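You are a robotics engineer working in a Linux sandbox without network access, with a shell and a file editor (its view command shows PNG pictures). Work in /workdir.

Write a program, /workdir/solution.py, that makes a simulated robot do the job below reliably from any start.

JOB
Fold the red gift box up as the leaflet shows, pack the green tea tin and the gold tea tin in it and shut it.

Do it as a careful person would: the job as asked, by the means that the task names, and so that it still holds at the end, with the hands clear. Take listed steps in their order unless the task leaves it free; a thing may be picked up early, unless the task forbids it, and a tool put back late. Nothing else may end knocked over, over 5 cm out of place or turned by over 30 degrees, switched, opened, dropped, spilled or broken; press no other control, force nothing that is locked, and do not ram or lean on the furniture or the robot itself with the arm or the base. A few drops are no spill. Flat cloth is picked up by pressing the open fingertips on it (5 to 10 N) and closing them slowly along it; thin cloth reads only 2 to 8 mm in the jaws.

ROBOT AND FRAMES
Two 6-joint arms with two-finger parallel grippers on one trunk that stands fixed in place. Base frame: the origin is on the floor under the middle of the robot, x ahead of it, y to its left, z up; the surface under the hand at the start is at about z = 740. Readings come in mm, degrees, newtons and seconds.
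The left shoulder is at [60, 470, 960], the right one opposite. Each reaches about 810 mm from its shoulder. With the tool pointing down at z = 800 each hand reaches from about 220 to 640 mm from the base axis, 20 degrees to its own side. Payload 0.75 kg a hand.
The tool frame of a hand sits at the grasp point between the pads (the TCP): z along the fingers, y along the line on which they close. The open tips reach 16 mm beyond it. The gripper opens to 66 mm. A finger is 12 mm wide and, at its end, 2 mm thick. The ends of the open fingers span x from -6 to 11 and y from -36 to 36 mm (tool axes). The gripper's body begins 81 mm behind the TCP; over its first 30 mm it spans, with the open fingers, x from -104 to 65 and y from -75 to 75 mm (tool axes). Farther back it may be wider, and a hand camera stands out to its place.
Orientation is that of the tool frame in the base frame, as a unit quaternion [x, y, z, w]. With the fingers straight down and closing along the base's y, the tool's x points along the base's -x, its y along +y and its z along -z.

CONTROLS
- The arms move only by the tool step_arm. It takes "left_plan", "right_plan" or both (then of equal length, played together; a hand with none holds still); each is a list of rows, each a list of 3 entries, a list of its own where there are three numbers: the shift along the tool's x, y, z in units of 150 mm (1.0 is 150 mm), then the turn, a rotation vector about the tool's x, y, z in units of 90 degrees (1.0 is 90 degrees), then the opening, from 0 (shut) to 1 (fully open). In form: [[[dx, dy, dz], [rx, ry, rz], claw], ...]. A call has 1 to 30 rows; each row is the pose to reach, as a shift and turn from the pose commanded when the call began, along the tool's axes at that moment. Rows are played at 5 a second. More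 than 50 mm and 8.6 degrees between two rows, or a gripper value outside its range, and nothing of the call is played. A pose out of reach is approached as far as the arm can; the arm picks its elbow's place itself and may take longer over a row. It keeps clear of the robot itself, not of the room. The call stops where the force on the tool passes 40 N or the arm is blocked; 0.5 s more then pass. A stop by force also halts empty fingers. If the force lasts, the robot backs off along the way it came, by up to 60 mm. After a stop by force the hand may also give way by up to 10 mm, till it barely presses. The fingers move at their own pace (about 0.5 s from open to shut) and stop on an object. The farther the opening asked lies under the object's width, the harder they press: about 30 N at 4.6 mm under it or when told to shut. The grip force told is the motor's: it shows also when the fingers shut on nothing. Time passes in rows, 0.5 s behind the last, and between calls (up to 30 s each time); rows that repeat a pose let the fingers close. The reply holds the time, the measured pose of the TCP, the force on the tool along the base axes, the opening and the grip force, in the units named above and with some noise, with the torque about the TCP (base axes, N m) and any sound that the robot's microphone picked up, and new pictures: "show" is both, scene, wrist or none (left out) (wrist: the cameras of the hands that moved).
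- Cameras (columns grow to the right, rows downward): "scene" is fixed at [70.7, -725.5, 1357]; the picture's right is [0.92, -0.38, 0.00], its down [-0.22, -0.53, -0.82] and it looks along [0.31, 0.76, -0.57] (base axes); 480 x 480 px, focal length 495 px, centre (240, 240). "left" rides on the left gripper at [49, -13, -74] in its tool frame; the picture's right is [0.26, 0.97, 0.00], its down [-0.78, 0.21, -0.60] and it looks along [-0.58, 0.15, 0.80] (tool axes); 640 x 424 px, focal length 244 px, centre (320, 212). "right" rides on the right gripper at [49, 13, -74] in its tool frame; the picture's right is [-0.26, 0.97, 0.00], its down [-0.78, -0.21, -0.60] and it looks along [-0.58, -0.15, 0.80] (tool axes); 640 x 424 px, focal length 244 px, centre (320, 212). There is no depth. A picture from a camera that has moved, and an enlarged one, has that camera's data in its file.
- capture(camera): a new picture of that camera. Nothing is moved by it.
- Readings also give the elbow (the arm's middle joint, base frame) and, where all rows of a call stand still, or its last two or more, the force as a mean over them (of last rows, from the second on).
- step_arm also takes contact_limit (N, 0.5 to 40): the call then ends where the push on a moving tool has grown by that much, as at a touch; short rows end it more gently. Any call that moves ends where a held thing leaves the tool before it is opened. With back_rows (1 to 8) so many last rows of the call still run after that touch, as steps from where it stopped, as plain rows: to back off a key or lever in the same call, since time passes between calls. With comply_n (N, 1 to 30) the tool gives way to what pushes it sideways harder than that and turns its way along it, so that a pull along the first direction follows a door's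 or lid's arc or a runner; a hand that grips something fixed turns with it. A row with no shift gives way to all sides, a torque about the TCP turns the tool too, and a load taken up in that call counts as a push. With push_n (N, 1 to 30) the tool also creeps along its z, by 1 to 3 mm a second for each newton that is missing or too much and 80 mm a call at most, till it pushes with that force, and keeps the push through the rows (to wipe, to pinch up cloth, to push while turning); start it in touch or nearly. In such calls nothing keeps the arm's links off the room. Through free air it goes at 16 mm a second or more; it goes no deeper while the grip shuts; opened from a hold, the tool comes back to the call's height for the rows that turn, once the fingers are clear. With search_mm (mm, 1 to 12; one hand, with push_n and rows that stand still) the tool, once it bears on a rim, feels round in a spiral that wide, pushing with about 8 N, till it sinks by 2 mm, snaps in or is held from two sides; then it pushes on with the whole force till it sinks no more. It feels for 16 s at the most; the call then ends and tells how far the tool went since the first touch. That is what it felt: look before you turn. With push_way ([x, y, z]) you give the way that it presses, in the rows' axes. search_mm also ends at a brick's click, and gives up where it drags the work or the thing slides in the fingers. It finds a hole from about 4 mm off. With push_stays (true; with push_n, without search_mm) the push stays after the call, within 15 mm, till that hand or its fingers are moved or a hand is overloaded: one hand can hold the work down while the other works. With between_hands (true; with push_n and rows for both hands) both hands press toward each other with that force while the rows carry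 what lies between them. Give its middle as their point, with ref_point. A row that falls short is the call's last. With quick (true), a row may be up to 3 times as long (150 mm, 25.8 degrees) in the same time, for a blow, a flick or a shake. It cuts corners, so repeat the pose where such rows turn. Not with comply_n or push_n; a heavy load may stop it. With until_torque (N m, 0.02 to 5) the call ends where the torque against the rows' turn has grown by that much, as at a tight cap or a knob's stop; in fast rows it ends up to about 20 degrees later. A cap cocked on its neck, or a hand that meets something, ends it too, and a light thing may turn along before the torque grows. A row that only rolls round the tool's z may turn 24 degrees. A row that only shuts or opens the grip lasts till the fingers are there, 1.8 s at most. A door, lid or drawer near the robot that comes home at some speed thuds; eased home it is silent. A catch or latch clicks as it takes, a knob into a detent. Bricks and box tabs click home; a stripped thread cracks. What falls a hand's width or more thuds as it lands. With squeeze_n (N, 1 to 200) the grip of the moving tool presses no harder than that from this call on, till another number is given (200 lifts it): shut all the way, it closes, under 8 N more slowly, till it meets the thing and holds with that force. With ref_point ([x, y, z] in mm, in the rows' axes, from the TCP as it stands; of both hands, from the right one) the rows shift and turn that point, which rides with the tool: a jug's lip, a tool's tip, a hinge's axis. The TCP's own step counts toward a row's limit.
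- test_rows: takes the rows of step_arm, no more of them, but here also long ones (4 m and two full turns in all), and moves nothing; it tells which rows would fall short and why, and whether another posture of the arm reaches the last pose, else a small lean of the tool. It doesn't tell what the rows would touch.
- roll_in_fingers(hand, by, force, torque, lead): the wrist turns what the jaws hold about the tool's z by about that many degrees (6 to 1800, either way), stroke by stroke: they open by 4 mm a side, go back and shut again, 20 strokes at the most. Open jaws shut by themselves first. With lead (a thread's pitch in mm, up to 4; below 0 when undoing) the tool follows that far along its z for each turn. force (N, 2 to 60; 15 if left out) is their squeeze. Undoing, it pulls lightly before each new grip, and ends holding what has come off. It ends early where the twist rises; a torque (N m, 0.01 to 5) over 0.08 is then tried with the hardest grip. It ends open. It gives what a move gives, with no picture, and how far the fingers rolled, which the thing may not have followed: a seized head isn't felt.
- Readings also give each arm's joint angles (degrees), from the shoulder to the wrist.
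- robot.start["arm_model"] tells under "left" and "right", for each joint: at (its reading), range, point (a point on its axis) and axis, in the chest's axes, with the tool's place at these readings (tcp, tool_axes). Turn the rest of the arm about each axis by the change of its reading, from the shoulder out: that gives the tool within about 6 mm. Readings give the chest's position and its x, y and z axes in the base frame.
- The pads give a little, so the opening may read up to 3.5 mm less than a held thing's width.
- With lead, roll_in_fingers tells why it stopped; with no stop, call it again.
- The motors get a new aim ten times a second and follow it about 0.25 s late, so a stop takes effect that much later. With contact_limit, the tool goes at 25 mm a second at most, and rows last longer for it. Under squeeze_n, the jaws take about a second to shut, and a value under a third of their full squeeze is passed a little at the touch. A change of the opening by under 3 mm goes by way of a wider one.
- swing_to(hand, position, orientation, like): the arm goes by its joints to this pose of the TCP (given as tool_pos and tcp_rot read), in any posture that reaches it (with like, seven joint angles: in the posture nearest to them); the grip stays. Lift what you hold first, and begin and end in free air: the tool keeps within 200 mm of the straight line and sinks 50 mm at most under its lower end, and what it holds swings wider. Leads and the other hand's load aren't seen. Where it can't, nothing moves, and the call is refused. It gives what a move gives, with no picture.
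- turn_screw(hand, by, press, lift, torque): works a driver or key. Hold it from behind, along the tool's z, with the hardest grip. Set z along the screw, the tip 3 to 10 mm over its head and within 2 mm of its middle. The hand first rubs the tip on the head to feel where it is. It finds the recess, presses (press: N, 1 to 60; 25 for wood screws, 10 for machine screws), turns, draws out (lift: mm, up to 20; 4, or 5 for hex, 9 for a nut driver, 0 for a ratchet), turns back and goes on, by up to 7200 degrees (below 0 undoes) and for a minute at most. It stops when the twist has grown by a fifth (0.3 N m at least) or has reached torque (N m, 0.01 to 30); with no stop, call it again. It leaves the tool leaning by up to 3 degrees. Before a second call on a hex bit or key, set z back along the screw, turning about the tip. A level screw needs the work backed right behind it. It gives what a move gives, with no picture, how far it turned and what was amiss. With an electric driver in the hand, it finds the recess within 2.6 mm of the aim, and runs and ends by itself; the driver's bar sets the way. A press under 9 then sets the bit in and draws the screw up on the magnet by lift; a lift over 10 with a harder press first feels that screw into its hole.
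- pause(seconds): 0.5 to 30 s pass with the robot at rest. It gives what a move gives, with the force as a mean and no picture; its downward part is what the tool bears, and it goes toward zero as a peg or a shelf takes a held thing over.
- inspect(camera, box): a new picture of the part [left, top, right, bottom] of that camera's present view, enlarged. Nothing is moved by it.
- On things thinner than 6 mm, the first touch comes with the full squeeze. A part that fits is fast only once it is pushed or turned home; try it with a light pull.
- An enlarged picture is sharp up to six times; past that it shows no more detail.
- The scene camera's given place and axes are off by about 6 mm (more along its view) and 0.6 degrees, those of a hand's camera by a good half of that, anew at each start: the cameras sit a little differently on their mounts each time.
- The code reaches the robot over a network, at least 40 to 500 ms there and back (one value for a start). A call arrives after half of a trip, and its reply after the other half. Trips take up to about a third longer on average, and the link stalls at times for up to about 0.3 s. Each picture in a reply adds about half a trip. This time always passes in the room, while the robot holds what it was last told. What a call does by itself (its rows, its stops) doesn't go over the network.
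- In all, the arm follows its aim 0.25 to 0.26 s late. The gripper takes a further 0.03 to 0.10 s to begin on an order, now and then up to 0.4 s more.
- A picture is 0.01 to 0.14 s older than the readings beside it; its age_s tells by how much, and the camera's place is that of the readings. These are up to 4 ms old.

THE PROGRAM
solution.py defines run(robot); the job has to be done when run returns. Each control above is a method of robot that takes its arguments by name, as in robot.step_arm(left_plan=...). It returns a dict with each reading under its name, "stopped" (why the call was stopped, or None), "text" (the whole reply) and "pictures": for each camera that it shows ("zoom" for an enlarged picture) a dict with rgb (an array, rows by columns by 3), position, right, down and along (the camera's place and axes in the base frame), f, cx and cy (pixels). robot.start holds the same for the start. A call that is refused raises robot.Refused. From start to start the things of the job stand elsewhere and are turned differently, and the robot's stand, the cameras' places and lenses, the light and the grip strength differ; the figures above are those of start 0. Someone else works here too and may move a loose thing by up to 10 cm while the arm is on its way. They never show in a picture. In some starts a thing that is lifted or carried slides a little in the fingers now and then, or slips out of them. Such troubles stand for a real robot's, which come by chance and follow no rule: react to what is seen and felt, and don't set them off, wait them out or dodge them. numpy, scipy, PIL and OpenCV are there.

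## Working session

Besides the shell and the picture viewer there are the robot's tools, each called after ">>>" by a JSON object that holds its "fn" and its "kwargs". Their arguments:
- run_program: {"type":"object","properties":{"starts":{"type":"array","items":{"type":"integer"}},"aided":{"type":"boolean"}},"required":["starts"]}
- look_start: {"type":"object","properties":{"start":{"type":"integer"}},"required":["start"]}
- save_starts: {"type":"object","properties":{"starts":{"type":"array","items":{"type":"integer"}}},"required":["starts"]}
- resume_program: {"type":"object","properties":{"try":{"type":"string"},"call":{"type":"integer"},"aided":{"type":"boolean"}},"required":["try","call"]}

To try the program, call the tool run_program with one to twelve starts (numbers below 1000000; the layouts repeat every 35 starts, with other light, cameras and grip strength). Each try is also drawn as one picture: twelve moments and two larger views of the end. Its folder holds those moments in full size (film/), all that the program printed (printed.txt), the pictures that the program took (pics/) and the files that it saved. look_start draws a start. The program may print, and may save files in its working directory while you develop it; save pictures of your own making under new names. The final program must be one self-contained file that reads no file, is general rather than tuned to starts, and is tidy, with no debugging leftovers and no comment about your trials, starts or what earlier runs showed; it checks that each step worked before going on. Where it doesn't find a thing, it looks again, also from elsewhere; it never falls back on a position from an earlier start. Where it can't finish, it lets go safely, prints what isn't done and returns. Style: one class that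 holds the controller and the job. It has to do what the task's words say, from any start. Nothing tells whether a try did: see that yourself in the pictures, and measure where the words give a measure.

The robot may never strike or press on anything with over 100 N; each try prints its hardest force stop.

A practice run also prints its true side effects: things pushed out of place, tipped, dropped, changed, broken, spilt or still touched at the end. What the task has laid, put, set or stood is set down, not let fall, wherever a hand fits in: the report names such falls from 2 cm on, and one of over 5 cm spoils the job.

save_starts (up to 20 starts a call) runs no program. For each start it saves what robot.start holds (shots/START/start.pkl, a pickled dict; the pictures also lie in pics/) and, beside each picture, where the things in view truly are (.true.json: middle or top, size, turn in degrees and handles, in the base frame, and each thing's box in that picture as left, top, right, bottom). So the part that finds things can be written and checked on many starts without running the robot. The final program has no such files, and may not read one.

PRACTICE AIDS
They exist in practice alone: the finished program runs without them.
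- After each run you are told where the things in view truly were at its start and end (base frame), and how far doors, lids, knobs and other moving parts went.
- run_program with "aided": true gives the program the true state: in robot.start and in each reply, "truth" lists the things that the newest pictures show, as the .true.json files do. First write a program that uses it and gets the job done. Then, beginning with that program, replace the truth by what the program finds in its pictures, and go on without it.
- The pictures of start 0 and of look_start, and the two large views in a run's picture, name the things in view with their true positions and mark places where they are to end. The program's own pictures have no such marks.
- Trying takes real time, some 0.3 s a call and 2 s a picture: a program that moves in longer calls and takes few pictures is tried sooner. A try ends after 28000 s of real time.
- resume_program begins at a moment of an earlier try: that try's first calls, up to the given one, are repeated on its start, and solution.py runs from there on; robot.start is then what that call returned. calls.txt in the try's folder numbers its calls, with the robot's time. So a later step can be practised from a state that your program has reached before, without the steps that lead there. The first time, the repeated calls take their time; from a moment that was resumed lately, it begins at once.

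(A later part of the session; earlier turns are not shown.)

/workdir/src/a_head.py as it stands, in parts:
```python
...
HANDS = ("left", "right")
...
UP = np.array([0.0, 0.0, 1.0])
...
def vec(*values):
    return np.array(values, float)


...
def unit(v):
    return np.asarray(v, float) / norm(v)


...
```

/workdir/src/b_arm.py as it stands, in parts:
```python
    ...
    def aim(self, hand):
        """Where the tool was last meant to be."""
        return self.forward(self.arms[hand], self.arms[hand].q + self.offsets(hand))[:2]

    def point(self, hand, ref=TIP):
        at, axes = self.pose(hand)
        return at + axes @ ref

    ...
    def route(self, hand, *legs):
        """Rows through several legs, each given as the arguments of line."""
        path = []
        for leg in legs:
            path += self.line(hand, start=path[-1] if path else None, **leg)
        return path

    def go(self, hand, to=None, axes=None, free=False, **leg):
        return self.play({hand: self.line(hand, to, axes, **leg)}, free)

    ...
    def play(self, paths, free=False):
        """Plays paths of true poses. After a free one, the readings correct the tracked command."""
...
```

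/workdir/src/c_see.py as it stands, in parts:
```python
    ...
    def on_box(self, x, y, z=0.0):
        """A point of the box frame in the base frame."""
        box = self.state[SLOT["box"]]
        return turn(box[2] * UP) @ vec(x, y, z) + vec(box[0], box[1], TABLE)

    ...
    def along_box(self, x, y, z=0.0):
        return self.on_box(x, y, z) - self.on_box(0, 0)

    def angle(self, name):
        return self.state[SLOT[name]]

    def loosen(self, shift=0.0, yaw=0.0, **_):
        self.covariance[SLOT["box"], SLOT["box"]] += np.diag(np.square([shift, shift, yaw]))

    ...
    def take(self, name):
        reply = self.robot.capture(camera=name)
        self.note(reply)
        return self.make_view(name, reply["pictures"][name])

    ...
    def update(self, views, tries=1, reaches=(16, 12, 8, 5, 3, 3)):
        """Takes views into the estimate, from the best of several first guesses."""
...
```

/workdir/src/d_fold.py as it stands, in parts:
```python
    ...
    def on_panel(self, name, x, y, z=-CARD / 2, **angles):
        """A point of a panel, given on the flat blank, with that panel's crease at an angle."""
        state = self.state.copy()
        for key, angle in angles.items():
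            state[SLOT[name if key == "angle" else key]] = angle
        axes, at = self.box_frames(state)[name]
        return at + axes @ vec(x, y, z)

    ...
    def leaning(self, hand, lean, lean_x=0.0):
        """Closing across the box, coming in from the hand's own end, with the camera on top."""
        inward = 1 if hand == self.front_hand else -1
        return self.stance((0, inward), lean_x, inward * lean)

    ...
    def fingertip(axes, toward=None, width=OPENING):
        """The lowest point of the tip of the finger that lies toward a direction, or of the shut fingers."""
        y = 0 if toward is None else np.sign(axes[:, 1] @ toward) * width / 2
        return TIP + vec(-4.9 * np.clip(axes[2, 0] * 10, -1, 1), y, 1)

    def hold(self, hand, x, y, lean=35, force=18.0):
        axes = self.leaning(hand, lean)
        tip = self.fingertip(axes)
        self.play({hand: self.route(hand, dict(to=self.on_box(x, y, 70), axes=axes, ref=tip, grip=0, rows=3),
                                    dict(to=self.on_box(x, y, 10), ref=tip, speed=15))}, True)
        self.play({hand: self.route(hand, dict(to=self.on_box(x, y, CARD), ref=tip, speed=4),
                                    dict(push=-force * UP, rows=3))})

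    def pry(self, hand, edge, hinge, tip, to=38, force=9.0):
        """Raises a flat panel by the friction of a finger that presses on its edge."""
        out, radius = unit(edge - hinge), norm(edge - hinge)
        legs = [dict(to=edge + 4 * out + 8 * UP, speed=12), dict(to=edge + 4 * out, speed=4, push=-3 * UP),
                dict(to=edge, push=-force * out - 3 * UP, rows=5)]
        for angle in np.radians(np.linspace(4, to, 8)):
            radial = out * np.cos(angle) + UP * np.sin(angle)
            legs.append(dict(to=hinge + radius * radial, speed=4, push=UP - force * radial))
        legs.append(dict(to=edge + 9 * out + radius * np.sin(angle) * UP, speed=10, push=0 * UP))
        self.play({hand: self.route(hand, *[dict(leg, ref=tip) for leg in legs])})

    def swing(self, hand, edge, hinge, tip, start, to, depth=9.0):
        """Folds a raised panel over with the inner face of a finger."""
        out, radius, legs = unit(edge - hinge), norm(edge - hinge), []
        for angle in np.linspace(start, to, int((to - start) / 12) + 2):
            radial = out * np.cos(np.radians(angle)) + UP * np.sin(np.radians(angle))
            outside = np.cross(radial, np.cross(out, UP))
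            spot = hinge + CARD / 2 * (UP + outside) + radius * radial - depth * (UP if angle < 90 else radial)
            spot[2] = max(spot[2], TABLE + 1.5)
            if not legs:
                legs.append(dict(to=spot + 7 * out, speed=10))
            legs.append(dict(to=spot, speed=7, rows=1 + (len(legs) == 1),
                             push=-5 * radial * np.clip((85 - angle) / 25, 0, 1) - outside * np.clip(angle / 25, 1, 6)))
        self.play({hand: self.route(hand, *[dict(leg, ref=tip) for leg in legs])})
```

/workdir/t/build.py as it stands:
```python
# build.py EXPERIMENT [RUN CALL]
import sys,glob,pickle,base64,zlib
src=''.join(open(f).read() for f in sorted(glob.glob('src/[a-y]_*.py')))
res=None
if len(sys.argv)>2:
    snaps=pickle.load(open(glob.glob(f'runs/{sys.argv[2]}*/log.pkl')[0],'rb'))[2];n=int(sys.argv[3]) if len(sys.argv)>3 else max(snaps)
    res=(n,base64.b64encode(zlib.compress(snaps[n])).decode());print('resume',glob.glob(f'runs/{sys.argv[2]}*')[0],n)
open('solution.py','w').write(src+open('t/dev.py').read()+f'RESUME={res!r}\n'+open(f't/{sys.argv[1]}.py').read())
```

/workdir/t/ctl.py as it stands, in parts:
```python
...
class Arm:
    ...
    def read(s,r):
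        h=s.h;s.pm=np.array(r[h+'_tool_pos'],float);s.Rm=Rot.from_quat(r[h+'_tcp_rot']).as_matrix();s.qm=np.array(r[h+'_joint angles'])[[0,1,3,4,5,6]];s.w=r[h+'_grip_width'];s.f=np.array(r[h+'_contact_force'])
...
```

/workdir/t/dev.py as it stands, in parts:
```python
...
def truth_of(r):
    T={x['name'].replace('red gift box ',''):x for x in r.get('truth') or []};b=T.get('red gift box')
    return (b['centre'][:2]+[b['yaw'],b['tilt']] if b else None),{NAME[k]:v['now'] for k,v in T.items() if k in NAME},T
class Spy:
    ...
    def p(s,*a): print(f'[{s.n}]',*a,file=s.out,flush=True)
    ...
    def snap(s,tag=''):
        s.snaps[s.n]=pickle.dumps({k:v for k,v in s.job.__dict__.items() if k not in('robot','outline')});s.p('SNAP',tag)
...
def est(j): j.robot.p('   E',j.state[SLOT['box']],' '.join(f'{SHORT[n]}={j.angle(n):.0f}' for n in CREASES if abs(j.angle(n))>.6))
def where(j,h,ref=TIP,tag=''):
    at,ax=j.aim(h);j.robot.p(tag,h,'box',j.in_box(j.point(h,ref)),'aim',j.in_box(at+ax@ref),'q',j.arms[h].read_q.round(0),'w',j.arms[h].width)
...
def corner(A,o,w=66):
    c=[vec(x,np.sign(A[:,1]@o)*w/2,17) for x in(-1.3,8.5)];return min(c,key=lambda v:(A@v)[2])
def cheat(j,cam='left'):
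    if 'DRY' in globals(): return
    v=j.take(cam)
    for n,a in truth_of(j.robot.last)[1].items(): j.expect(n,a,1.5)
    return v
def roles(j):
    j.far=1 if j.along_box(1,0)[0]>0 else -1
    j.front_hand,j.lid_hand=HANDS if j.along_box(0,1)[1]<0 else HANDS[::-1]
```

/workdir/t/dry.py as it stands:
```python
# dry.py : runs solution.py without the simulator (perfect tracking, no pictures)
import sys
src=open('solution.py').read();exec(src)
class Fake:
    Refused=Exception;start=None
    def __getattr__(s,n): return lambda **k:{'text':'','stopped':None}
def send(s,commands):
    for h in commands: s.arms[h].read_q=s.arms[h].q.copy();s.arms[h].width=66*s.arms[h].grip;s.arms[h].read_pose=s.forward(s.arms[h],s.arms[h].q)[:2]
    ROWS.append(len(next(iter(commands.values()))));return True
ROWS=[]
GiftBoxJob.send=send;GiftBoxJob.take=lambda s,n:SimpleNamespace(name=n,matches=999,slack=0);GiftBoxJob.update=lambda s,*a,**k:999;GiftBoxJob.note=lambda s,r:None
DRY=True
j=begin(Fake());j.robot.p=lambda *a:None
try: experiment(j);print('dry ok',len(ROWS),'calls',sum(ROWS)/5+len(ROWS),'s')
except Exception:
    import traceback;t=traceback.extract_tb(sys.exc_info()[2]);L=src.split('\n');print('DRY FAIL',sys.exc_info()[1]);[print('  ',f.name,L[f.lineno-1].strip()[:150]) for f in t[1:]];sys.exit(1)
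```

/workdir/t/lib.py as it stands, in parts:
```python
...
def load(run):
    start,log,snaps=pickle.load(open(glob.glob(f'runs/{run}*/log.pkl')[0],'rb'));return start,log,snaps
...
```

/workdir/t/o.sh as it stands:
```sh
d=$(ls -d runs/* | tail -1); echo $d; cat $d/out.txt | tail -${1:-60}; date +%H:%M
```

>>> {"fn": "resume_program", "kwargs": {"try": "runs/008_start4", "call": 9, "aided": true}}

```text
start 4: the program ran to its end; ended at 88 s after 40 calls; force stops 0; side effects: gift box is still touched; picture: runs/019_start4/film.png
truly, at the start (base frame, mm): red gift box middle [423.0, 35.0, 741.0], turned 180.0 degrees; green tea tin middle [471.0, 379.0, 750.0], turned 92.0 degrees; red gift box inside top [423.0, 33.0, 743.0], turned 180.0 degrees; gold tea tin middle [509.0, -359.0, 750.0], turned -59.0 degrees; red gift box right back ear middle [310.0, -73.0, 741.0], turned to 0.0 degrees (shut 90.0, open 0.0); red gift box wall top middle [423.0, 173.0, 741.0], turned to -0.0 degrees (shut 90.0, open 0.0); red gift box inner wall middle [424.0, 202.0, 741.0], turned to -0.0 degrees (shut 90.0, open 0.0); red gift box right lid wing middle [320.0, -180.0, 741.0], turned to 0.0 degrees (shut 90.0, open 0.0); red gift box front wall middle [423.0, 143.0, 741.0], turned to -0.0 degrees (shut 90.0, open 0.0); red gift box right front ear middle [310.0, 142.0, 741.0], turned to -0.0 degrees (shut 90.0, open 0.0); red gift box back wall middle [423.0, -74.0, 741.0], turned to -0.0 degrees (shut 90.0, open 0.0); red gift box lid middle [423.0, -177.0, 741.0], turned to 0.0 degrees (shut 90.0, open 0.0); red gift box right side middle [310.0, 35.0, 741.0], turned to -0.0 degrees (shut 90.0, open 0.0); red gift box left front ear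 middle [536.0, 142.0, 741.0], turned to -0.0 degrees (shut 90.0, open 0.0); red gift box lid flap middle [422.0, -275.0, 741.0], turned to 0.0 degrees (shut 90.0, open 0.0); red gift box left lid wing middle [525.0, -180.0, 741.0], turned to 0.0 degrees (shut 90.0, open 0.0)
truly, at the end (base frame, mm): red gift box middle [430.0, 32.0, 741.0], turned -178.0 degrees; green tea tin middle [471.0, 379.0, 750.0], turned 92.0 degrees; red gift box inside top [430.0, 31.0, 743.0], turned -178.0 degrees; gold tea tin middle [509.0, -359.0, 750.0], turned -59.0 degrees; red gift box right front ear middle [313.0, 135.0, 742.0], turned to -0.0 degrees (shut 90.0, open 0.0); red gift box back wall middle [435.0, -76.0, 741.0], turned to 0.0 degrees (shut 90.0, open 0.0); red gift box left side middle [538.0, 37.0, 758.0], turned to 37.7 degrees (shut 90.0, open 0.0); red gift box right side middle [317.0, 28.0, 741.0], turned to 0.0 degrees (shut 90.0, open 0.0); red gift box front wall middle [426.0, 141.0, 742.0], turned to 0.2 degrees (shut 90.0, open 0.0); red gift box wall top middle [424.0, 170.0, 742.0], turned to 0.2 degrees (shut 90.0, open 0.0); red gift box inner wall middle [423.0, 200.0, 742.0], turned to 0.1 degrees (shut 90.0, open 0.0); red gift box left back ear middle [542.0, -71.0, 758.0], turned to 0.0 degrees (shut 90.0, open 0.0); red gift box right back ear middle [322.0, -80.0, 742.0], turned to 0.4 degrees (shut 90.0, open 0.0); red gift box left front ear middle [533.0, 144.0, 757.0], turned to -1.3 degrees (shut 90.0, open 0.0); red gift box lid middle [439.0, -179.0, 741.0], turned to -0.0 degrees (shut 90.0, open 0.0); red gift box left lid wing middle [542.0, -178.0, 742.0], turned to 0.0 degrees (shut 90.0, open 0.0)
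truly, parts that move: red gift box right back ear turns from 90 (shut) to 0 (open) degrees: 0 at the start, 0 to 0.4 on the way, 0.4 at the end; red gift box wall top turns from 90 (shut) to 0 (open) degrees: -0 at the start, -0 to 0.2 on the way, 0.2 at the end; red gift box inner wall turns from 90 (shut) to 0 (open) degrees: -0 at the start, -0.1 to 0.1 on the way, 0.1 at the end; red gift box right lid wing turns from 90 (shut) to 0 (open) degrees: 0 at the start, 0 to 0 on the way, 0 at the end; red gift box front wall turns from 90 (shut) to 0 (open) degrees: -0 at the start, -0 to 0.2 on the way, 0.2 at the end; red gift box right front ear turns from 90 (shut) to 0 (open) degrees: -0 at the start, -0.1 to 1.6 on the way, -0 at the end; red gift box back wall turns from 90 (shut) to 0 (open) degrees: -0 at the start, -0 to 0.1 on the way, 0 at the end; red gift box lid turns from 90 (shut) to 0 (open) degrees: 0 at the start, -0.1 to 0 on the way, -0 at the end
```

```bash
cd /workdir && sh t/o.sh 60
```

```text
runs/019_start4
[13]    T [424.0, 36.0, 180.0, 0] 
[13]    E [425.5  36.  179.7] 
[15]    T [420.0, 38.0, -178.0, 0] s-=6
[17]    T [418.0, 40.0, -177.0, 0] s-=101
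[17]  left box [-71.3 -44.2  45.8] aim [-71.2 -45.   42.9] q [32. 44. 84. 52. 46. 83.] w 66.1
[19]    T [418.0, 40.0, -177.0, 0] s-=50
[19] SNAP 
[21]    T [418.0, 40.0, -177.0, 0] s-=50
[21]    E [419.6  37.4 181.8] s-=50
[23]    T [424.0, 37.0, -179.0, 0] s-=49
[25]    T [424.0, 37.0, -179.0, 0] s-=49
[25]  left box [ 64.7 -47.1  42.4] aim [ 71.2 -45.   42.9] q [ 42.  32. 103.  43.  30.  94.] w 66.1
[27]    T [424.0, 37.0, -179.0, 0] s-=49
[27] SNAP 
[30]    T [424.0, 37.0, -179.0, 0] s-=45 fe-=-1
[30]  left box [-82.  -75.6  55.3] aim [-82.5 -76.3  55. ] q [30. 39. 89. 45. 43. 88.] w 50.0
[32]    T [424.0, 37.0, -179.0, 0] s-=42 fe-=-4
[34]    T [424.0, 37.0, -179.0, 0] s-=39 fe-=-2
[36]    T [424.0, 37.0, -179.0, 0] s-=39 fe-=-2
[36]  left box [-107.7  -41.9   25.6] aim [-108.4  -45.2   27.2] q [30. 53. 68. 40. 49. 95.] w 12.1
[38]    T [424.0, 37.0, -180.0, 0] s-=38 fe-=-2
[38] SNAP 
[41]    T [424.0, 37.0, -180.0, 0] s-=38 fe-=-2
[41]  left box [123.7 -76.9  39.2] aim [124.5 -76.3  39.5] q [ 44.  25. 121.  72.  26.  67.] w 50.0
[43]    T [424.0, 37.0, -180.0, 0] s-=38 fe-=-2
[45]    T [430.0, 32.0, -177.0, 0] s-=38 fe+=1 fe-=-1
[47]    T [431.0, 32.0, -177.0, 0] s-=38 fe+=2 fe-=-1
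[47]  left box [113.6 -45.9   4.8] aim [121.5 -45.2   0. ] q [ 49.  32. 118.  88.  22.  55.] w 6.3
[49]    T [430.0, 32.0, -178.0, 0] s-=38 fe-=-1
[49] SNAP 
[49] SNAP end
17:25
```

```bash
cd /workdir && cat > t/x8.py <<'E'
def now(j,n='side-'):
    cheat(j)
    if 'DRY' in globals(): return 50
    a=truth_of(j.robot.last)[1];j.robot.p('     ',{k:a[k] for k in('side-','front ear-','back ear-') if k in a});return a[n]
def experiment(j):
    roles(j);h='left';s=-1;Y=-45;A=j.aim(h)[1];tip=j.fingertip(A,j.along_box(s,0))
    j.loosen(3,1);j.update([cheat(j)]);est(j);a=50
    for to,wait in((80,0),(88,0),(92,3),(100,0),(110,10),(125,0),(125,10)):
        j.swing(h,j.on_box(139.7*s,Y),j.on_box(86.5*s,Y),tip,a,to);now(j)
        if wait: j.robot.pause(seconds=wait);now(j)
        j.play({h:j.route(h,dict(to=j.on_box(90*s,Y,47),ref=tip,push=0*UP,speed=6),dict(to=j.on_box(128*s,Y,36),ref=tip,speed=6))});a=now(j);j.robot.snap()
E
python3 t/build.py x8 019 19; python3 t/dry.py
```

```text
resume runs/019_start4 19
dry ok 14 calls 47.0 s
```

>>> {"fn": "resume_program", "kwargs": {"try": "runs/019_start4", "call": 19, "aided": true}}

```text
start 4: the program ran to its end; ended at 107 s after 35 calls; force stops 0; side effects: gift box is still touched; picture: runs/020_start4/film.png
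truly, at the start (base frame, mm): red gift box middle [423.0, 35.0, 741.0], turned 180.0 degrees; green tea tin middle [471.0, 379.0, 750.0], turned 92.0 degrees; red gift box inside top [423.0, 33.0, 743.0], turned 180.0 degrees; gold tea tin middle [509.0, -359.0, 750.0], turned -59.0 degrees; red gift box right back ear middle [310.0, -73.0, 741.0], turned to 0.0 degrees (shut 90.0, open 0.0); red gift box wall top middle [423.0, 173.0, 741.0], turned to -0.0 degrees (shut 90.0, open 0.0); red gift box inner wall middle [424.0, 202.0, 741.0], turned to -0.0 degrees (shut 90.0, open 0.0); red gift box right lid wing middle [320.0, -180.0, 741.0], turned to 0.0 degrees (shut 90.0, open 0.0); red gift box front wall middle [423.0, 143.0, 741.0], turned to -0.0 degrees (shut 90.0, open 0.0); red gift box right front ear middle [310.0, 142.0, 741.0], turned to -0.0 degrees (shut 90.0, open 0.0); red gift box back wall middle [423.0, -74.0, 741.0], turned to -0.0 degrees (shut 90.0, open 0.0); red gift box lid middle [423.0, -177.0, 741.0], turned to 0.0 degrees (shut 90.0, open 0.0); red gift box right side middle [310.0, 35.0, 741.0], turned to -0.0 degrees (shut 90.0, open 0.0); red gift box left front ear middle [536.0, 142.0, 741.0], turned to -0.0 degrees (shut 90.0, open 0.0); red gift box lid flap middle [422.0, -275.0, 741.0], turned to 0.0 degrees (shut 90.0, open 0.0); red gift box left lid wing middle [525.0, -180.0, 741.0], turned to 0.0 degrees (shut 90.0, open 0.0)
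truly, at the end (base frame, mm): red gift box middle [418.0, 40.0, 741.0], turned -177.0 degrees; green tea tin middle [471.0, 379.0, 750.0], turned 92.0 degrees; red gift box inside top [418.0, 38.0, 743.0], turned -177.0 degrees; gold tea tin middle [509.0, -359.0, 750.0], turned -59.0 degrees; red gift box left front ear middle [504.0, 153.0, 767.0], turned to -0.0 degrees (shut 90.0, open 0.0); red gift box left side middle [510.0, 45.0, 767.0], turned to 76.0 degrees (shut 90.0, open 0.0); red gift box back wall middle [424.0, -68.0, 741.0], turned to 0.1 degrees (shut 90.0, open 0.0); red gift box right side middle [305.0, 33.0, 742.0], turned to 0.1 degrees (shut 90.0, open 0.0); red gift box front wall middle [411.0, 148.0, 742.0], turned to 0.2 degrees (shut 90.0, open 0.0); red gift box left back ear middle [516.0, -62.0, 767.0], turned to 0.0 degrees (shut 90.0, open 0.0); red gift box wall top middle [410.0, 178.0, 742.0], turned to -0.0 degrees (shut 90.0, open 0.0); red gift box right back ear middle [311.0, -74.0, 742.0], turned to 0.1 degrees (shut 90.0, open 0.0); red gift box inner wall middle [408.0, 207.0, 742.0], turned to -0.0 degrees (shut 90.0, open 0.0); red gift box right front ear middle [299.0, 141.0, 742.0], turned to -0.0 degrees (shut 90.0, open 0.0); red gift box lid middle [430.0, -171.0, 742.0], turned to -0.1 degrees (shut 90.0, open 0.0); red gift box left lid wing middle [532.0, -169.0, 742.0], turned to -0.0 degrees (shut 90.0, open 0.0)
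truly, parts that move: red gift box right back ear turns from 90 (shut) to 0 (open) degrees: 0 at the start, 0 to 0.1 on the way, 0.1 at the end; red gift box wall top turns from 90 (shut) to 0 (open) degrees: -0 at the start, -0 to -0 on the way, -0 at the end; red gift box inner wall turns from 90 (shut) to 0 (open) degrees: -0 at the start, -0 to -0 on the way, -0 at the end; red gift box right lid wing turns from 90 (shut) to 0 (open) degrees: 0 at the start, 0 to 0 on the way, 0 at the end; red gift box front wall turns from 90 (shut) to 0 (open) degrees: -0 at the start, -0 to 0.2 on the way, 0.2 at the end; red gift box right front ear turns from 90 (shut) to 0 (open) degrees: -0 at the start, -0 to -0 on the way, -0 at the end; red gift box back wall turns from 90 (shut) to 0 (open) degrees: -0 at the start, -0 to 0.1 on the way, 0.1 at the end; red gift box lid turns from 90 (shut) to 0 (open) degrees: 0 at the start, -0.1 to 0 on the way, -0.1 at the end
```

```bash
cd /workdir && sh t/o.sh 80 | grep -v ' T '
```

```text
runs/020_start4
[20]    E [418.7  38.8 182.5] s-=51
[22]       {'side-': 85.1, 'front ear-': -0.0, 'back ear-': 0.0}
[24]       {'side-': 49.5, 'front ear-': -0.0, 'back ear-': 0.0}
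[24] SNAP 
[26]       {'side-': 90.8, 'front ear-': -0.0, 'back ear-': 0.0}
[28]       {'side-': 49.5, 'front ear-': -0.0, 'back ear-': 0.0}
[28] SNAP 
[30]       {'side-': 94.9, 'front ear-': -0.0, 'back ear-': 0.0}
[32]       {'side-': 95.4, 'front ear-': -0.0, 'back ear-': 0.0}
[34]       {'side-': 52.3, 'front ear-': -0.0, 'back ear-': 0.0}
[34] SNAP 
[36]       {'side-': 104.0, 'front ear-': -0.0, 'back ear-': 0.0}
[38]       {'side-': 54.9, 'front ear-': -0.0, 'back ear-': 0.0}
[38] SNAP 
[40]       {'side-': 115.5, 'front ear-': -0.0, 'back ear-': 0.0}
[42]       {'side-': 115.9, 'front ear-': -0.0, 'back ear-': 0.0}
[44]       {'side-': 68.0, 'front ear-': -0.0, 'back ear-': 0.0}
[44] SNAP 
[46]       {'side-': 130.4, 'front ear-': -0.0, 'back ear-': 0.0}
[48]       {'side-': 71.5, 'front ear-': -0.0, 'back ear-': 0.0}
[48] SNAP 
[50]       {'side-': 128.7, 'front ear-': -0.0, 'back ear-': 0.0}
[52]       {'side-': 129.1, 'front ear-': -0.0, 'back ear-': 0.0}
[54]       {'side-': 76.0, 'front ear-': -0.0, 'back ear-': 0.0}
[54] SNAP 
[54] SNAP end
17:29
```

```bash
cd /workdir && cat > t/x5b.py <<'E'
def experiment(j):
    Y=-45
    o=j.along_box(-1,0);A=j.aim('left')[1];ref=corner(A,o)
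    def P(a,r,off=1.4):
        c,s=np.cos(np.radians(a)),np.sin(np.radians(a));return j.on_box(-86.5-r*c-off*s,Y,1.4+r*s-off*c)
    def tip(a): return P(a,53.2)-10*UP if a<90 else P(a,43.2)
    def now():
        j.take('left');a=truth_of(j.robot.last)[1];j.robot.p('  ',a,j.robot.last['left_contact_force'],j.robot.last['right_contact_force']);return a['side-']
    def arc(L,**k): j.play({'left':j.route('left',*[dict(to=l,ref=ref,speed=7,**k) for l in L])})
    a0=34
    j.go('left',j.on_box(-146,Y,60),ref=ref,speed=10);now()
    j.go('left',tip(a0)+6*o,ref=ref,speed=10);now()
    for b in np.linspace(a0,90,9): arc([tip(b)]);now()
    arc([tip(b) for b in np.linspace(90,35,9)]);now()
E
python3 t/build.py x5b 014 61; sed -n 60,66p runs/015_start4/calls.txt; python3 - <<'E'
import pickle,glob
L=pickle.load(open(glob.glob(f'runs/015*/log.pkl')[0],'rb'))[1]
for n,c,p,T,_ in L[:3]+L[-5:-3]: print(n,[(t['name'][13:],t.get('now'),t.get('tilt')) for t in T])
E
```

```text
resume runs/014_start4 61
60 90.3 s pause
61 90.4 s capture
62 92.7 s step_arm
63 94.3 s step_arm
64 96.7 s step_arm
65 96.8 s capture
66 99.3 s step_arm
65 [('', None, 0), ('', None, 0), ('inside', None, None), ('', None, 0), ('left side', 84.3, None), ('left front ear', -1.1, None), ('front wall', 0.0, None), ('right side', 0.0, None), ('wall top', -0.0, None), ('right front ear', 0.0, None), ('inner wall', -0.0, None), ('back wall', 0.0, None), ('left back ear', -1.1, None), ('right back ear', 0.0, None), ('lid', -0.0, None), ('right lid wing', 0.0, None)]
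67 [('', None, 0), ('', None, 0), ('inside', None, None), ('', None, 0), ('left side', 75.0, None), ('left front ear', -1.1, None), ('front wall', 0.0, None), ('right side', 0.0, None), ('wall top', -0.0, None), ('right front ear', 0.0, None), ('inner wall', -0.0, None), ('back wall', 0.0, None), ('left back ear', -1.1, None), ('right back ear', 0.0, None), ('lid', -0.0, None), ('let', None, 0)]
69 [('', None, 0), ('', None, 0), ('inside', None, None), ('', None, 0), ('left side', 110.3, None), ('left front ear', -1.1, None), ('front wall', 0.0, None), ('right side', 0.0, None), ('wall top', -0.0, None), ('right front ear', 0.0, None), ('inner wall', -0.0, None), ('back wall', 0.0, None), ('left back ear', -1.1, None), ('lid', -0.0, None), ('right lid wing', 0.0, None), ('left lid wing', -0.0, None)]
81 [('', None, 0), ('', None, 0), ('inside', None, None), ('', None, 0), ('left side', 140.0, None), ('left front ear', -9.8, None), ('front wall', 0.0, None), ('wall top', -0.0, None), ('right side', 0.0, None), ('inner wall', -0.0, None), ('right front ear', 0.0, None), ('back wall', 0.0, None), ('left back ear', -9.8, None), ('lid', -0.0, None), ('right lid wing', 0.0, None), ('left lid wing', 0.0, None)]
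84 [('', None, 0), ('', None, 0), ('inside', None, None), ('', None, 0), ('left side', 86.0, None), ('left front ear', -10.0, None), ('front wall', 0.0, None), ('right side', 0.0, None), ('wall top', -0.0, None), ('right front ear', 0.0, None), ('inner wall', -0.0, None), ('back wall', 0.0, None), ('left back ear', -9.9, None), ('right back ear', 0.0, None), ('lid', -0.0, None), ('right lid wing', 0.0, None)]
```

>>> {"fn": "resume_program", "kwargs": {"try": "runs/014_start4", "call": 61, "aided": true}}

```text
start 4: the program ran to its end; ended at 93 s after 2 calls; force stops 0; side effects: gift box is still touched; picture: runs/021_start4/film.png
truly, at the start (base frame, mm): red gift box middle [423.0, 35.0, 741.0], turned 180.0 degrees; green tea tin middle [471.0, 379.0, 750.0], turned 92.0 degrees; red gift box inside top [423.0, 33.0, 743.0], turned 180.0 degrees; gold tea tin middle [509.0, -359.0, 750.0], turned -59.0 degrees; red gift box right back ear middle [310.0, -73.0, 741.0], turned to 0.0 degrees (shut 90.0, open 0.0); red gift box wall top middle [423.0, 173.0, 741.0], turned to -0.0 degrees (shut 90.0, open 0.0); red gift box inner wall middle [424.0, 202.0, 741.0], turned to -0.0 degrees (shut 90.0, open 0.0); red gift box right lid wing middle [320.0, -180.0, 741.0], turned to 0.0 degrees (shut 90.0, open 0.0); red gift box front wall middle [423.0, 143.0, 741.0], turned to -0.0 degrees (shut 90.0, open 0.0); red gift box right front ear middle [310.0, 142.0, 741.0], turned to -0.0 degrees (shut 90.0, open 0.0); red gift box back wall middle [423.0, -74.0, 741.0], turned to -0.0 degrees (shut 90.0, open 0.0); red gift box lid middle [423.0, -177.0, 741.0], turned to 0.0 degrees (shut 90.0, open 0.0); red gift box right side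 middle [310.0, 35.0, 741.0], turned to -0.0 degrees (shut 90.0, open 0.0); red gift box left front ear middle [536.0, 142.0, 741.0], turned to -0.0 degrees (shut 90.0, open 0.0); red gift box lid flap middle [422.0, -275.0, 741.0], turned to 0.0 degrees (shut 90.0, open 0.0); red gift box left lid wing middle [525.0, -180.0, 741.0], turned to 0.0 degrees (shut 90.0, open 0.0)
truly, at the end (base frame, mm): red gift box middle [421.0, 38.0, 741.0], turned -179.0 degrees; green tea tin middle [471.0, 379.0, 750.0], turned 92.0 degrees; red gift box inside top [421.0, 36.0, 743.0], turned -179.0 degrees; gold tea tin middle [509.0, -359.0, 750.0], turned -59.0 degrees; red gift box left side middle [514.0, 39.0, 767.0], turned to 75.0 degrees (shut 90.0, open 0.0); red gift box left front ear middle [514.0, 146.0, 767.0], turned to -1.1 degrees (shut 90.0, open 0.0); red gift box front wall middle [420.0, 146.0, 741.0], turned to 0.0 degrees (shut 90.0, open 0.0); red gift box right side middle [308.0, 37.0, 742.0], turned to 0.0 degrees (shut 90.0, open 0.0); red gift box wall top middle [419.0, 176.0, 742.0], turned to -0.0 degrees (shut 90.0, open 0.0); red gift box right front ear middle [307.0, 144.0, 742.0], turned to 0.0 degrees (shut 90.0, open 0.0); red gift box inner wall middle [419.0, 205.0, 742.0], turned to -0.0 degrees (shut 90.0, open 0.0); red gift box back wall middle [422.0, -70.0, 741.0], turned to 0.0 degrees (shut 90.0, open 0.0); red gift box left back ear middle [516.0, -69.0, 767.0], turned to -1.1 degrees (shut 90.0, open 0.0); red gift box right back ear middle [309.0, -71.0, 742.0], turned to 0.0 degrees (shut 90.0, open 0.0); gift box leaflet middle [779.0, 54.0, 873.0], turned -86.0 degrees; red gift box lid middle [423.0, -173.0, 742.0],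 turned to -0.0 degrees (shut 90.0, open 0.0)
truly, parts that move: red gift box right back ear turns from 90 (shut) to 0 (open) degrees: 0 at the start, 0 to 0 on the way, 0 at the end; red gift box wall top turns from 90 (shut) to 0 (open) degrees: -0 at the start, -0 to -0 on the way, -0 at the end; red gift box inner wall turns from 90 (shut) to 0 (open) degrees: -0 at the start, -0 to -0 on the way, -0 at the end; red gift box right lid wing turns from 90 (shut) to 0 (open) degrees: 0 at the start, 0 to 0 on the way, 0 at the end; red gift box front wall turns from 90 (shut) to 0 (open) degrees: -0 at the start, -0 to -0 on the way, 0 at the end; red gift box right front ear turns from 90 (shut) to 0 (open) degrees: -0 at the start, -0 to -0 on the way, 0 at the end; red gift box back wall turns from 90 (shut) to 0 (open) degrees: -0 at the start, -0 to -0 on the way, 0 at the end; red gift box lid turns from 90 (shut) to 0 (open) degrees: 0 at the start, 0 to 0 on the way, -0 at the end
```

```bash
cd /workdir && sh t/o.sh 80 | grep -v ' T '
```

```text
runs/021_start4
[63] Traceback (most recent call last):
  File "solution.py", line 669, in run
    try: experiment(j)
         ~~~~~~~~~~^^^
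  File "solution.py", line 712, in experiment
    j.go('left',j.on_box(-146,Y,60),ref=ref,speed=10);now()
                                                      ~~~^^
  File "solution.py", line 709, in now
    j.take('left');a=truth_of(j.robot.last)[1];j.robot.p('  ',a,j.robot.last['left_contact_force'],j.robot.last['right_contact_force']);return a['side-']
                                                                ~~~~~~~~~~~~^^^^^^^^^^^^^^^^^^^^^^
KeyError: 'left_contact_force'

[63] SNAP end
17:31
```

```bash
cd /workdir
python3 - <<'E'
import re
s=open('src/d_fold.py').read()
s=s.replace('''                                    dict(push=-force * UP, rows=3))})
''','''                                    dict(push=-force * UP, rows=3))})

    def work(self, hand, tip, legs):
        """Plays legs of one hand's fingertip; the other hand, which holds the card down, takes up their push."""
        path, other = self.route(hand, *[dict(leg, ref=tip) for leg in legs]), HANDS[1 - HANDS.index(hand)]
        pose, arm = self.aim(other), self.arms[other]
        self.play({hand: path, other: [(*pose, arm.grip, vec(*-push[:2], arm.push[2])) for *_, push in path]})
''')
s=s.replace("self.play({hand: self.route(hand, *[dict(leg, ref=tip) for leg in legs])})","self.work(hand, tip, legs)")
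s=s.replace("outside * np.clip(angle / 25, 1, 6)","outside * np.clip(angle / 35, 1, 6)")
open('src/d_fold.py','w').write(s)
E
cat > t/x7.py <<'E'
def side(j,s):
    h=j.front_hand;Y=-40;name='side'+'+-'[s<0]
    A=j.leaning(h,42 if s==j.far else 34,-4*s);tip=j.fingertip(A,j.along_box(s,0))
    j.play({h:j.route(h,dict(to=j.point(h)*[1,1,0]+vec(0,0,825)),dict(to=j.on_box(146*s,Y,75),axes=A,ref=tip,grip=1),dict(to=j.on_box(146*s,Y,25),ref=tip))},True)
    j.loosen(3,1);j.update([cheat(j)]);est(j)
    j.pry(h,j.on_box(139.7*s,Y),j.on_box(86.5*s,Y),tip);j.loosen(2,1);j.update([cheat(j)]);est(j)
    tip=j.fingertip(A,j.along_box(s,0),33);j.go(h,j.on_box(149*s,Y,35),ref=tip,grip=.5,rows=2)
    j.swing(h,j.on_box(139.7*s,Y),j.on_box(86.5*s,Y),tip,12,133);cheat(j);where(j,h,tip);j.robot.pause(seconds=8)
    j.work(h,tip,[dict(to=j.on_box(80*s,Y,47),push=0*UP,speed=10),dict(to=j.on_box(104*s,Y,52),speed=10),dict(to=j.on_box(104*s,Y,75))]);cheat(j);j.robot.snap()
def ear(j,s,e,h,gap=12):
    name=('front' if e<0 else 'back')+' ear'+'+-'[s<0];W=50
    A=j.leaning(h,35);o=j.along_box(s,0);tip=j.fingertip(A,o,W);tin=j.fingertip(A,-o,W);mid=j.fingertip(A)
    P=lambda a,r=38:j.on_panel(name,s*(86.5+38),e*(78.2+r),angle=a)
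    j.play({h:j.route(h,dict(to=P(0)+8*o+40*UP,axes=A,ref=tip,grip=W/66),dict(to=P(0)+8*o,ref=tip,speed=12))},True)
    inw=j.along_box(0,-e)
    j.play({h:j.route(h,*[dict(to=P(a),ref=tip,speed=6) for a in np.linspace(0,125,10)])});cheat(j);where(j,h,tip)
    hinge=P(0,0)
    j.play({h:j.route(h,dict(to=P(90),ref=tip,speed=8),dict(to=P(50),ref=tip,speed=8),dict(to=hinge+6*o-38*inw,ref=tip,speed=10))});cheat(j)
    j.play({h:j.route(h,dict(to=hinge+4*o+24*inw,ref=tip,speed=7))});cheat(j)
    j.play({h:j.route(h,dict(to=hinge-gap/2*o+33*inw,ref=mid,speed=7,grip=gap/66,rows=4))});cheat(j);where(j,h,mid)
    j.play({h:j.route(h,dict(to=hinge+4*o-5*inw,ref=tip,speed=7,grip=W/66),dict(to=hinge+4*o-20*inw+35*UP,ref=tip,speed=12))});cheat(j);j.robot.snap()
def experiment(j):
    roles(j);j.hold(j.lid_hand,0,-36,40)
    for s in(j.far,-j.far): side(j,s)
    j.go(j.lid_hand,j.on_box(0,-30,20),push=0*UP,rows=3);j.hold(j.lid_hand,0,20,38);j.robot.snap()
    for s,g in((j.far,14),(-j.far,7)): ear(j,s,-1,j.front_hand,g)
E
python3 t/build.py x7 008 9; python3 t/dry.py
```

```text
resume runs/008_start4 9
dry ok 27 calls 90.8 s
```

>>> {"fn": "resume_program", "kwargs": {"try": "runs/008_start4", "call": 9, "aided": true}}

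```text
start 4: the program ran to its end; ended at 118 s after 47 calls; force stops 0; side effects: gift box is still touched; picture: runs/022_start4/film.png
truly, at the start (base frame, mm): red gift box middle [423.0, 35.0, 741.0], turned 180.0 degrees; green tea tin middle [471.0, 379.0, 750.0], turned 92.0 degrees; red gift box inside top [423.0, 33.0, 743.0], turned 180.0 degrees; gold tea tin middle [509.0, -359.0, 750.0], turned -59.0 degrees; red gift box right back ear middle [310.0, -73.0, 741.0], turned to 0.0 degrees (shut 90.0, open 0.0); red gift box wall top middle [423.0, 173.0, 741.0], turned to -0.0 degrees (shut 90.0, open 0.0); red gift box inner wall middle [424.0, 202.0, 741.0], turned to -0.0 degrees (shut 90.0, open 0.0); red gift box right lid wing middle [320.0, -180.0, 741.0], turned to 0.0 degrees (shut 90.0, open 0.0); red gift box front wall middle [423.0, 143.0, 741.0], turned to -0.0 degrees (shut 90.0, open 0.0); red gift box right front ear middle [310.0, 142.0, 741.0], turned to -0.0 degrees (shut 90.0, open 0.0); red gift box back wall middle [423.0, -74.0, 741.0], turned to -0.0 degrees (shut 90.0, open 0.0); red gift box lid middle [423.0, -177.0, 741.0], turned to 0.0 degrees (shut 90.0, open 0.0); red gift box right side middle [310.0, 35.0, 741.0], turned to -0.0 degrees (shut 90.0, open 0.0); red gift box left front ear middle [536.0, 142.0, 741.0], turned to -0.0 degrees (shut 90.0, open 0.0); red gift box lid flap middle [422.0, -275.0, 741.0], turned to 0.0 degrees (shut 90.0, open 0.0); red gift box left lid wing middle [525.0, -180.0, 741.0], turned to 0.0 degrees (shut 90.0, open 0.0)
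truly, at the end (base frame, mm): red gift box middle [423.0, 32.0, 741.0], turned -178.0 degrees; green tea tin middle [471.0, 379.0, 750.0], turned 92.0 degrees; red gift box inside top [423.0, 30.0, 743.0], turned -178.0 degrees; gold tea tin middle [509.0, -359.0, 750.0], turned -59.0 degrees; red gift box right front ear middle [320.0, 136.0, 765.0], turned to -1.5 degrees (shut 90.0, open 0.0); red gift box back wall middle [428.0, -76.0, 741.0], turned to 0.1 degrees (shut 90.0, open 0.0); red gift box left side middle [515.0, 36.0, 768.0], turned to 79.2 degrees (shut 90.0, open 0.0); red gift box right side middle [325.0, 28.0, 765.0], turned to 63.7 degrees (shut 90.0, open 0.0); red gift box front wall middle [419.0, 140.0, 742.0], turned to 0.5 degrees (shut 90.0, open 0.0); red gift box wall top middle [418.0, 170.0, 742.0], turned to 0.8 degrees (shut 90.0, open 0.0); red gift box inner wall middle [417.0, 200.0, 743.0], turned to 0.4 degrees (shut 90.0, open 0.0); red gift box left back ear middle [520.0, -72.0, 767.0], turned to -1.2 degrees (shut 90.0, open 0.0); red gift box right back ear middle [329.0, -79.0, 765.0], turned to -1.2 degrees (shut 90.0, open 0.0); red gift box left front ear middle [510.0, 143.0, 768.0], turned to 1.3 degrees (shut 90.0, open 0.0); red gift box lid middle [432.0, -179.0, 742.0], turned to -0.1 degrees (shut 90.0, open 0.0); red gift box right lid wing middle [330.0, -186.0, 742.0], turned to 0.0 degrees (shut 90.0, open 0.0)
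truly, parts that move: red gift box right back ear turns from 90 (shut) to 0 (open) degrees: 0 at the start, -1.8 to 0 on the way, -1.2 at the end; red gift box wall top turns from 90 (shut) to 0 (open) degrees: -0 at the start, -0 to 2.2 on the way, 0.8 at the end; red gift box inner wall turns from 90 (shut) to 0 (open) degrees: -0 at the start, -0 to 0.5 on the way, 0.4 at the end; red gift box right lid wing turns from 90 (shut) to 0 (open) degrees: 0 at the start, 0 to 0 on the way, 0 at the end; red gift box front wall turns from 90 (shut) to 0 (open) degrees: -0 at the start, -2.9 to 0.6 on the way, 0.5 at the end; red gift box right front ear turns from 90 (shut) to 0 (open) degrees: -0 at the start, -3.1 to 0.4 on the way, -1.5 at the end; red gift box back wall turns from 90 (shut) to 0 (open) degrees: -0 at the start, -0 to 0.8 on the way, 0.1 at the end; red gift box lid turns from 90 (shut) to 0 (open) degrees: 0 at the start, -0.1 to 0 on the way, -0.1 at the end
```

```bash
cd /workdir && sh t/o.sh 60
```

```text
runs/022_start4
[13]    T [424.0, 35.0, 180.0, 0] 
[13]    E [424.8  35.3 179.6] 
[15]    T [424.0, 36.0, 180.0, 0] s-=12
[15]    E [425.3  36.  179.8] s-=12
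[18]    T [424.0, 36.0, -180.0, 0] s-=134
[18]  left box [-56.4 -38.8  37.1] aim [-57.4 -40.   34.7] q [32. 46. 83. 55. 47. 81.] w 33.1
[21]    T [424.0, 36.0, -180.0, 0] s-=79
[21] SNAP 
[23]    T [424.0, 36.0, -180.0, 0] s-=79
[23]    E [424.9  35.7 179.3] s-=79
[25]    T [424.0, 36.0, 180.0, 0] s+=9 s-=79
[25]    E [424.6  35.8 179.3] s+=9 s-=79
[28]    T [426.0, 35.0, -179.0, 0] s+=134 s-=79
[28]  left box [ 55.9 -39.8  35.1] aim [ 57.4 -40.   34.7] q [ 42.  34. 104.  55.  28.  80.] w 33.3
[31]    T [426.0, 35.0, -179.0, 0] s+=80 s-=79 fe+=-1 be+=-1
[31] SNAP 
[34] SNAP 
[37]    T [425.0, 32.0, -179.0, 1] s+=80 s-=108 fe+=-1 fe-=13 be+=-1 front=-3 top=2 back=1
[37]  left box [-73.2 -63.8  49.4] aim [-62.5 -57.6  44.9] q [32. 41. 86. 45. 43. 87.] w 50.4
[39]    T [423.0, 33.0, -178.0, 0] s+=79 s-=88 fe+=-1 fe-=3 be+=-1 be-=-1
[41]    T [423.0, 33.0, -178.0, 0] s+=79 s-=92 fe+=-1 fe-=1 be+=-1 be-=-1
[43]    T [423.0, 33.0, -178.0, 0] s+=79 s-=99 fe+=-1 fe-=1 be+=-1 be-=-1
[43]  left box [-72.7 -45.5  37.8] aim [-69.1 -45.2  38. ] q [32. 48. 75. 41. 47. 92.] w 14.4
[45]    T [423.0, 33.0, -178.0, 0] s+=79 s-=79 fe+=-1 fe-=1 be+=-1 be-=-1
[45] SNAP 
[48]    T [423.0, 32.0, -178.0, 0] s+=80 s-=79 fe-=1 be+=-1 be-=-1 top=1
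[48]  left box [ 62.  -58.1  40.5] aim [ 62.1 -57.6  44.6] q [ 38.  33. 104.  54.  34.  80.] w 50.1
[50]    T [423.0, 32.0, -178.0, 0] s+=74 s-=79 fe+=-3 fe-=1 be+=-1 be-=-1 top=1
[52]    T [423.0, 32.0, -178.0, 0] s+=66 s-=79 fe+=-2 fe-=1 be+=-1 be-=-1 top=1
[54]    T [423.0, 32.0, -178.0, 0] s+=66 s-=79 fe+=-2 fe-=1 be+=-1 be-=-1 top=1
[54]  left box [ 90.8 -45.3  35. ] aim [ 91.2 -45.2  38.5] q [ 44.  30. 112.  63.  29.  75.] w 7.3
[56]    T [423.0, 32.0, -178.0, 0] s+=64 s-=79 fe+=-2 fe-=1 be+=-1 be-=-1 top=1
[56] SNAP 
[56] SNAP end
17:35
```

```bash
cd /workdir && cat > t/x9.py <<'E'
def ear(j,s,e,h,gap=12):
    name=('front' if e<0 else 'back')+' ear'+'+-'[s<0];W=50
    A=j.leaning(h,35,-s*max(90-j.angle('side'+name[-1]),5));o=j.along_box(s,0);tip=j.fingertip(A,o,W);mid=j.fingertip(A)
    P=lambda a,r=48,hh=10:j.on_panel(name,s*(86.5+hh),e*(78.2+r),angle=a)
    j.play({h:j.route(h,dict(to=j.point(h)*[1,1,0]+vec(0,0,815)),dict(to=P(0,48,70)+8*o,axes=A,ref=tip,grip=W/66),dict(to=P(0)+8*o,ref=tip,speed=12))},True)
    inw=j.along_box(0,-e);o=unit(P(-90,48)-P(0,0));cheat(j,h)
    for a,b in((0,40),(40,80),(80,120)):
        j.play({h:j.route(h,*[dict(to=P(c),ref=tip,speed=6) for c in np.linspace(a,b,4)])});cheat(j,h);where(j,h,tip)
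    hinge=P(0,0,22)
    j.play({h:j.route(h,dict(to=P(90),ref=tip,speed=8),dict(to=P(60,52),ref=tip,speed=8),dict(to=P(35,60),ref=tip,speed=8),dict(to=hinge+6*o-50*inw,ref=tip,speed=10))});cheat(j,h)
    j.play({h:j.route(h,dict(to=hinge+6*o+22*inw,ref=tip,speed=7))});cheat(j,h)
    j.play({h:j.route(h,dict(to=hinge-gap/2*o+38*inw,ref=mid,speed=7,grip=gap/66,rows=4))});cheat(j,h);where(j,h,mid)
    j.play({h:j.route(h,dict(to=hinge+6*o+25*inw,ref=tip,speed=7,grip=W/66),dict(to=hinge+6*o-20*inw,ref=tip,speed=9),dict(to=hinge+12*o-25*inw+55*UP,ref=tip,speed=12))});cheat(j,h);j.robot.snap()
def experiment(j):
    roles(j);j.loosen(3,1);j.update([cheat(j)]);est(j)
    for s,g in((j.far,14),(-j.far,7)): ear(j,s,-1,j.front_hand,g)
E
python3 t/build.py x9 022 34; python3 t/dry.py
```

```text
resume runs/022_start4 34
dry ok 16 calls 48.2 s
```

>>> {"fn": "resume_program", "kwargs": {"try": "runs/022_start4", "call": 34, "aided": true}}

```text
start 4: the program ran to its end; ended at 128 s after 33 calls; force stops 0; side effects: gift box is still touched; picture: runs/023_start4/film.png
truly, at the start (base frame, mm): red gift box middle [423.0, 35.0, 741.0], turned 180.0 degrees; green tea tin middle [471.0, 379.0, 750.0], turned 92.0 degrees; red gift box inside top [423.0, 33.0, 743.0], turned 180.0 degrees; gold tea tin middle [509.0, -359.0, 750.0], turned -59.0 degrees; red gift box right back ear middle [310.0, -73.0, 741.0], turned to 0.0 degrees (shut 90.0, open 0.0); red gift box wall top middle [423.0, 173.0, 741.0], turned to -0.0 degrees (shut 90.0, open 0.0); red gift box inner wall middle [424.0, 202.0, 741.0], turned to -0.0 degrees (shut 90.0, open 0.0); red gift box right lid wing middle [320.0, -180.0, 741.0], turned to 0.0 degrees (shut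 90.0, open 0.0); red gift box front wall middle [423.0, 143.0, 741.0], turned to -0.0 degrees (shut 90.0, open 0.0); red gift box right front ear middle [310.0, 142.0, 741.0], turned to -0.0 degrees (shut 90.0, open 0.0); red gift box back wall middle [423.0, -74.0, 741.0], turned to -0.0 degrees (shut 90.0, open 0.0); red gift box lid middle [423.0, -177.0, 741.0], turned to 0.0 degrees (shut 90.0, open 0.0); red gift box right side middle [310.0, 35.0, 741.0], turned to -0.0 degrees (shut 90.0, open 0.0); red gift box left front ear middle [536.0, 142.0, 741.0], turned to -0.0 degrees (shut 90.0, open 0.0); red gift box lid flap middle [422.0, -275.0, 741.0], turned to 0.0 degrees (shut 90.0, open 0.0); red gift box left lid wing middle [525.0, -180.0, 741.0], turned to 0.0 degrees (shut 90.0, open 0.0)
truly, at the end (base frame, mm): red gift box middle [431.0, 27.0, 741.0], turned -179.0 degrees; green tea tin middle [471.0, 379.0, 750.0], turned 92.0 degrees; red gift box inside top [431.0, 26.0, 743.0], turned -179.0 degrees; gold tea tin middle [509.0, -359.0, 750.0], turned -59.0 degrees; red gift box right front ear middle [365.0, 103.0, 774.0], turned to 92.2 degrees (shut 90.0, open 0.0); red gift box back wall middle [433.0, -81.0, 742.0], turned to 0.0 degrees (shut 90.0, open 0.0); red gift box right side middle [338.0, 25.0, 768.0], turned to 77.3 degrees (shut 90.0, open 0.0); red gift box left side middle [525.0, 30.0, 767.0], turned to 72.5 degrees (shut 90.0, open 0.0); red gift box left front ear middle [495.0, 109.0, 776.0], turned to 87.3 degrees (shut 90.0, open 0.0); red gift box right back ear middle [340.0, -82.0, 767.0], turned to -1.2 degrees (shut 90.0, open 0.0); red gift box front wall middle [428.0, 136.0, 742.0], turned to 0.1 degrees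 (shut 90.0, open 0.0); red gift box wall top middle [427.0, 165.0, 742.0], turned to -0.0 degrees (shut 90.0, open 0.0); red gift box left back ear middle [528.0, -78.0, 767.0], turned to 0.0 degrees (shut 90.0, open 0.0); red gift box inner wall middle [427.0, 195.0, 742.0], turned to -0.0 degrees (shut 90.0, open 0.0); red gift box lid middle [436.0, -184.0, 742.0], turned to -0.1 degrees (shut 90.0, open 0.0); red gift box right lid wing middle [334.0, -190.0, 742.0], turned to 0.0 degrees (shut 90.0, open 0.0)
truly, parts that move: red gift box right back ear turns from 90 (shut) to 0 (open) degrees: 0 at the start, -1.5 to 0 on the way, -1.2 at the end; red gift box wall top turns from 90 (shut) to 0 (open) degrees: -0 at the start, -0 to -0 on the way, -0 at the end; red gift box inner wall turns from 90 (shut) to 0 (open) degrees: -0 at the start, -0 to -0 on the way, -0 at the end; red gift box right lid wing turns from 90 (shut) to 0 (open) degrees: 0 at the start, 0 to 0.1 on the way, 0 at the end; red gift box front wall turns from 90 (shut) to 0 (open) degrees: -0 at the start, -0 to 0.1 on the way, 0.1 at the end; red gift box right front ear turns from 90 (shut) to 0 (open) degrees: -0 at the start, -1.5 to 164.8 on the way, 92.2 at the end; red gift box back wall turns from 90 (shut) to 0 (open) degrees: -0 at the start, -0 to 0.1 on the way, 0 at the end; red gift box lid turns from 90 (shut) to 0 (open) degrees: 0 at the start, -0.1 to 0 on the way, -0.1 at the end
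```

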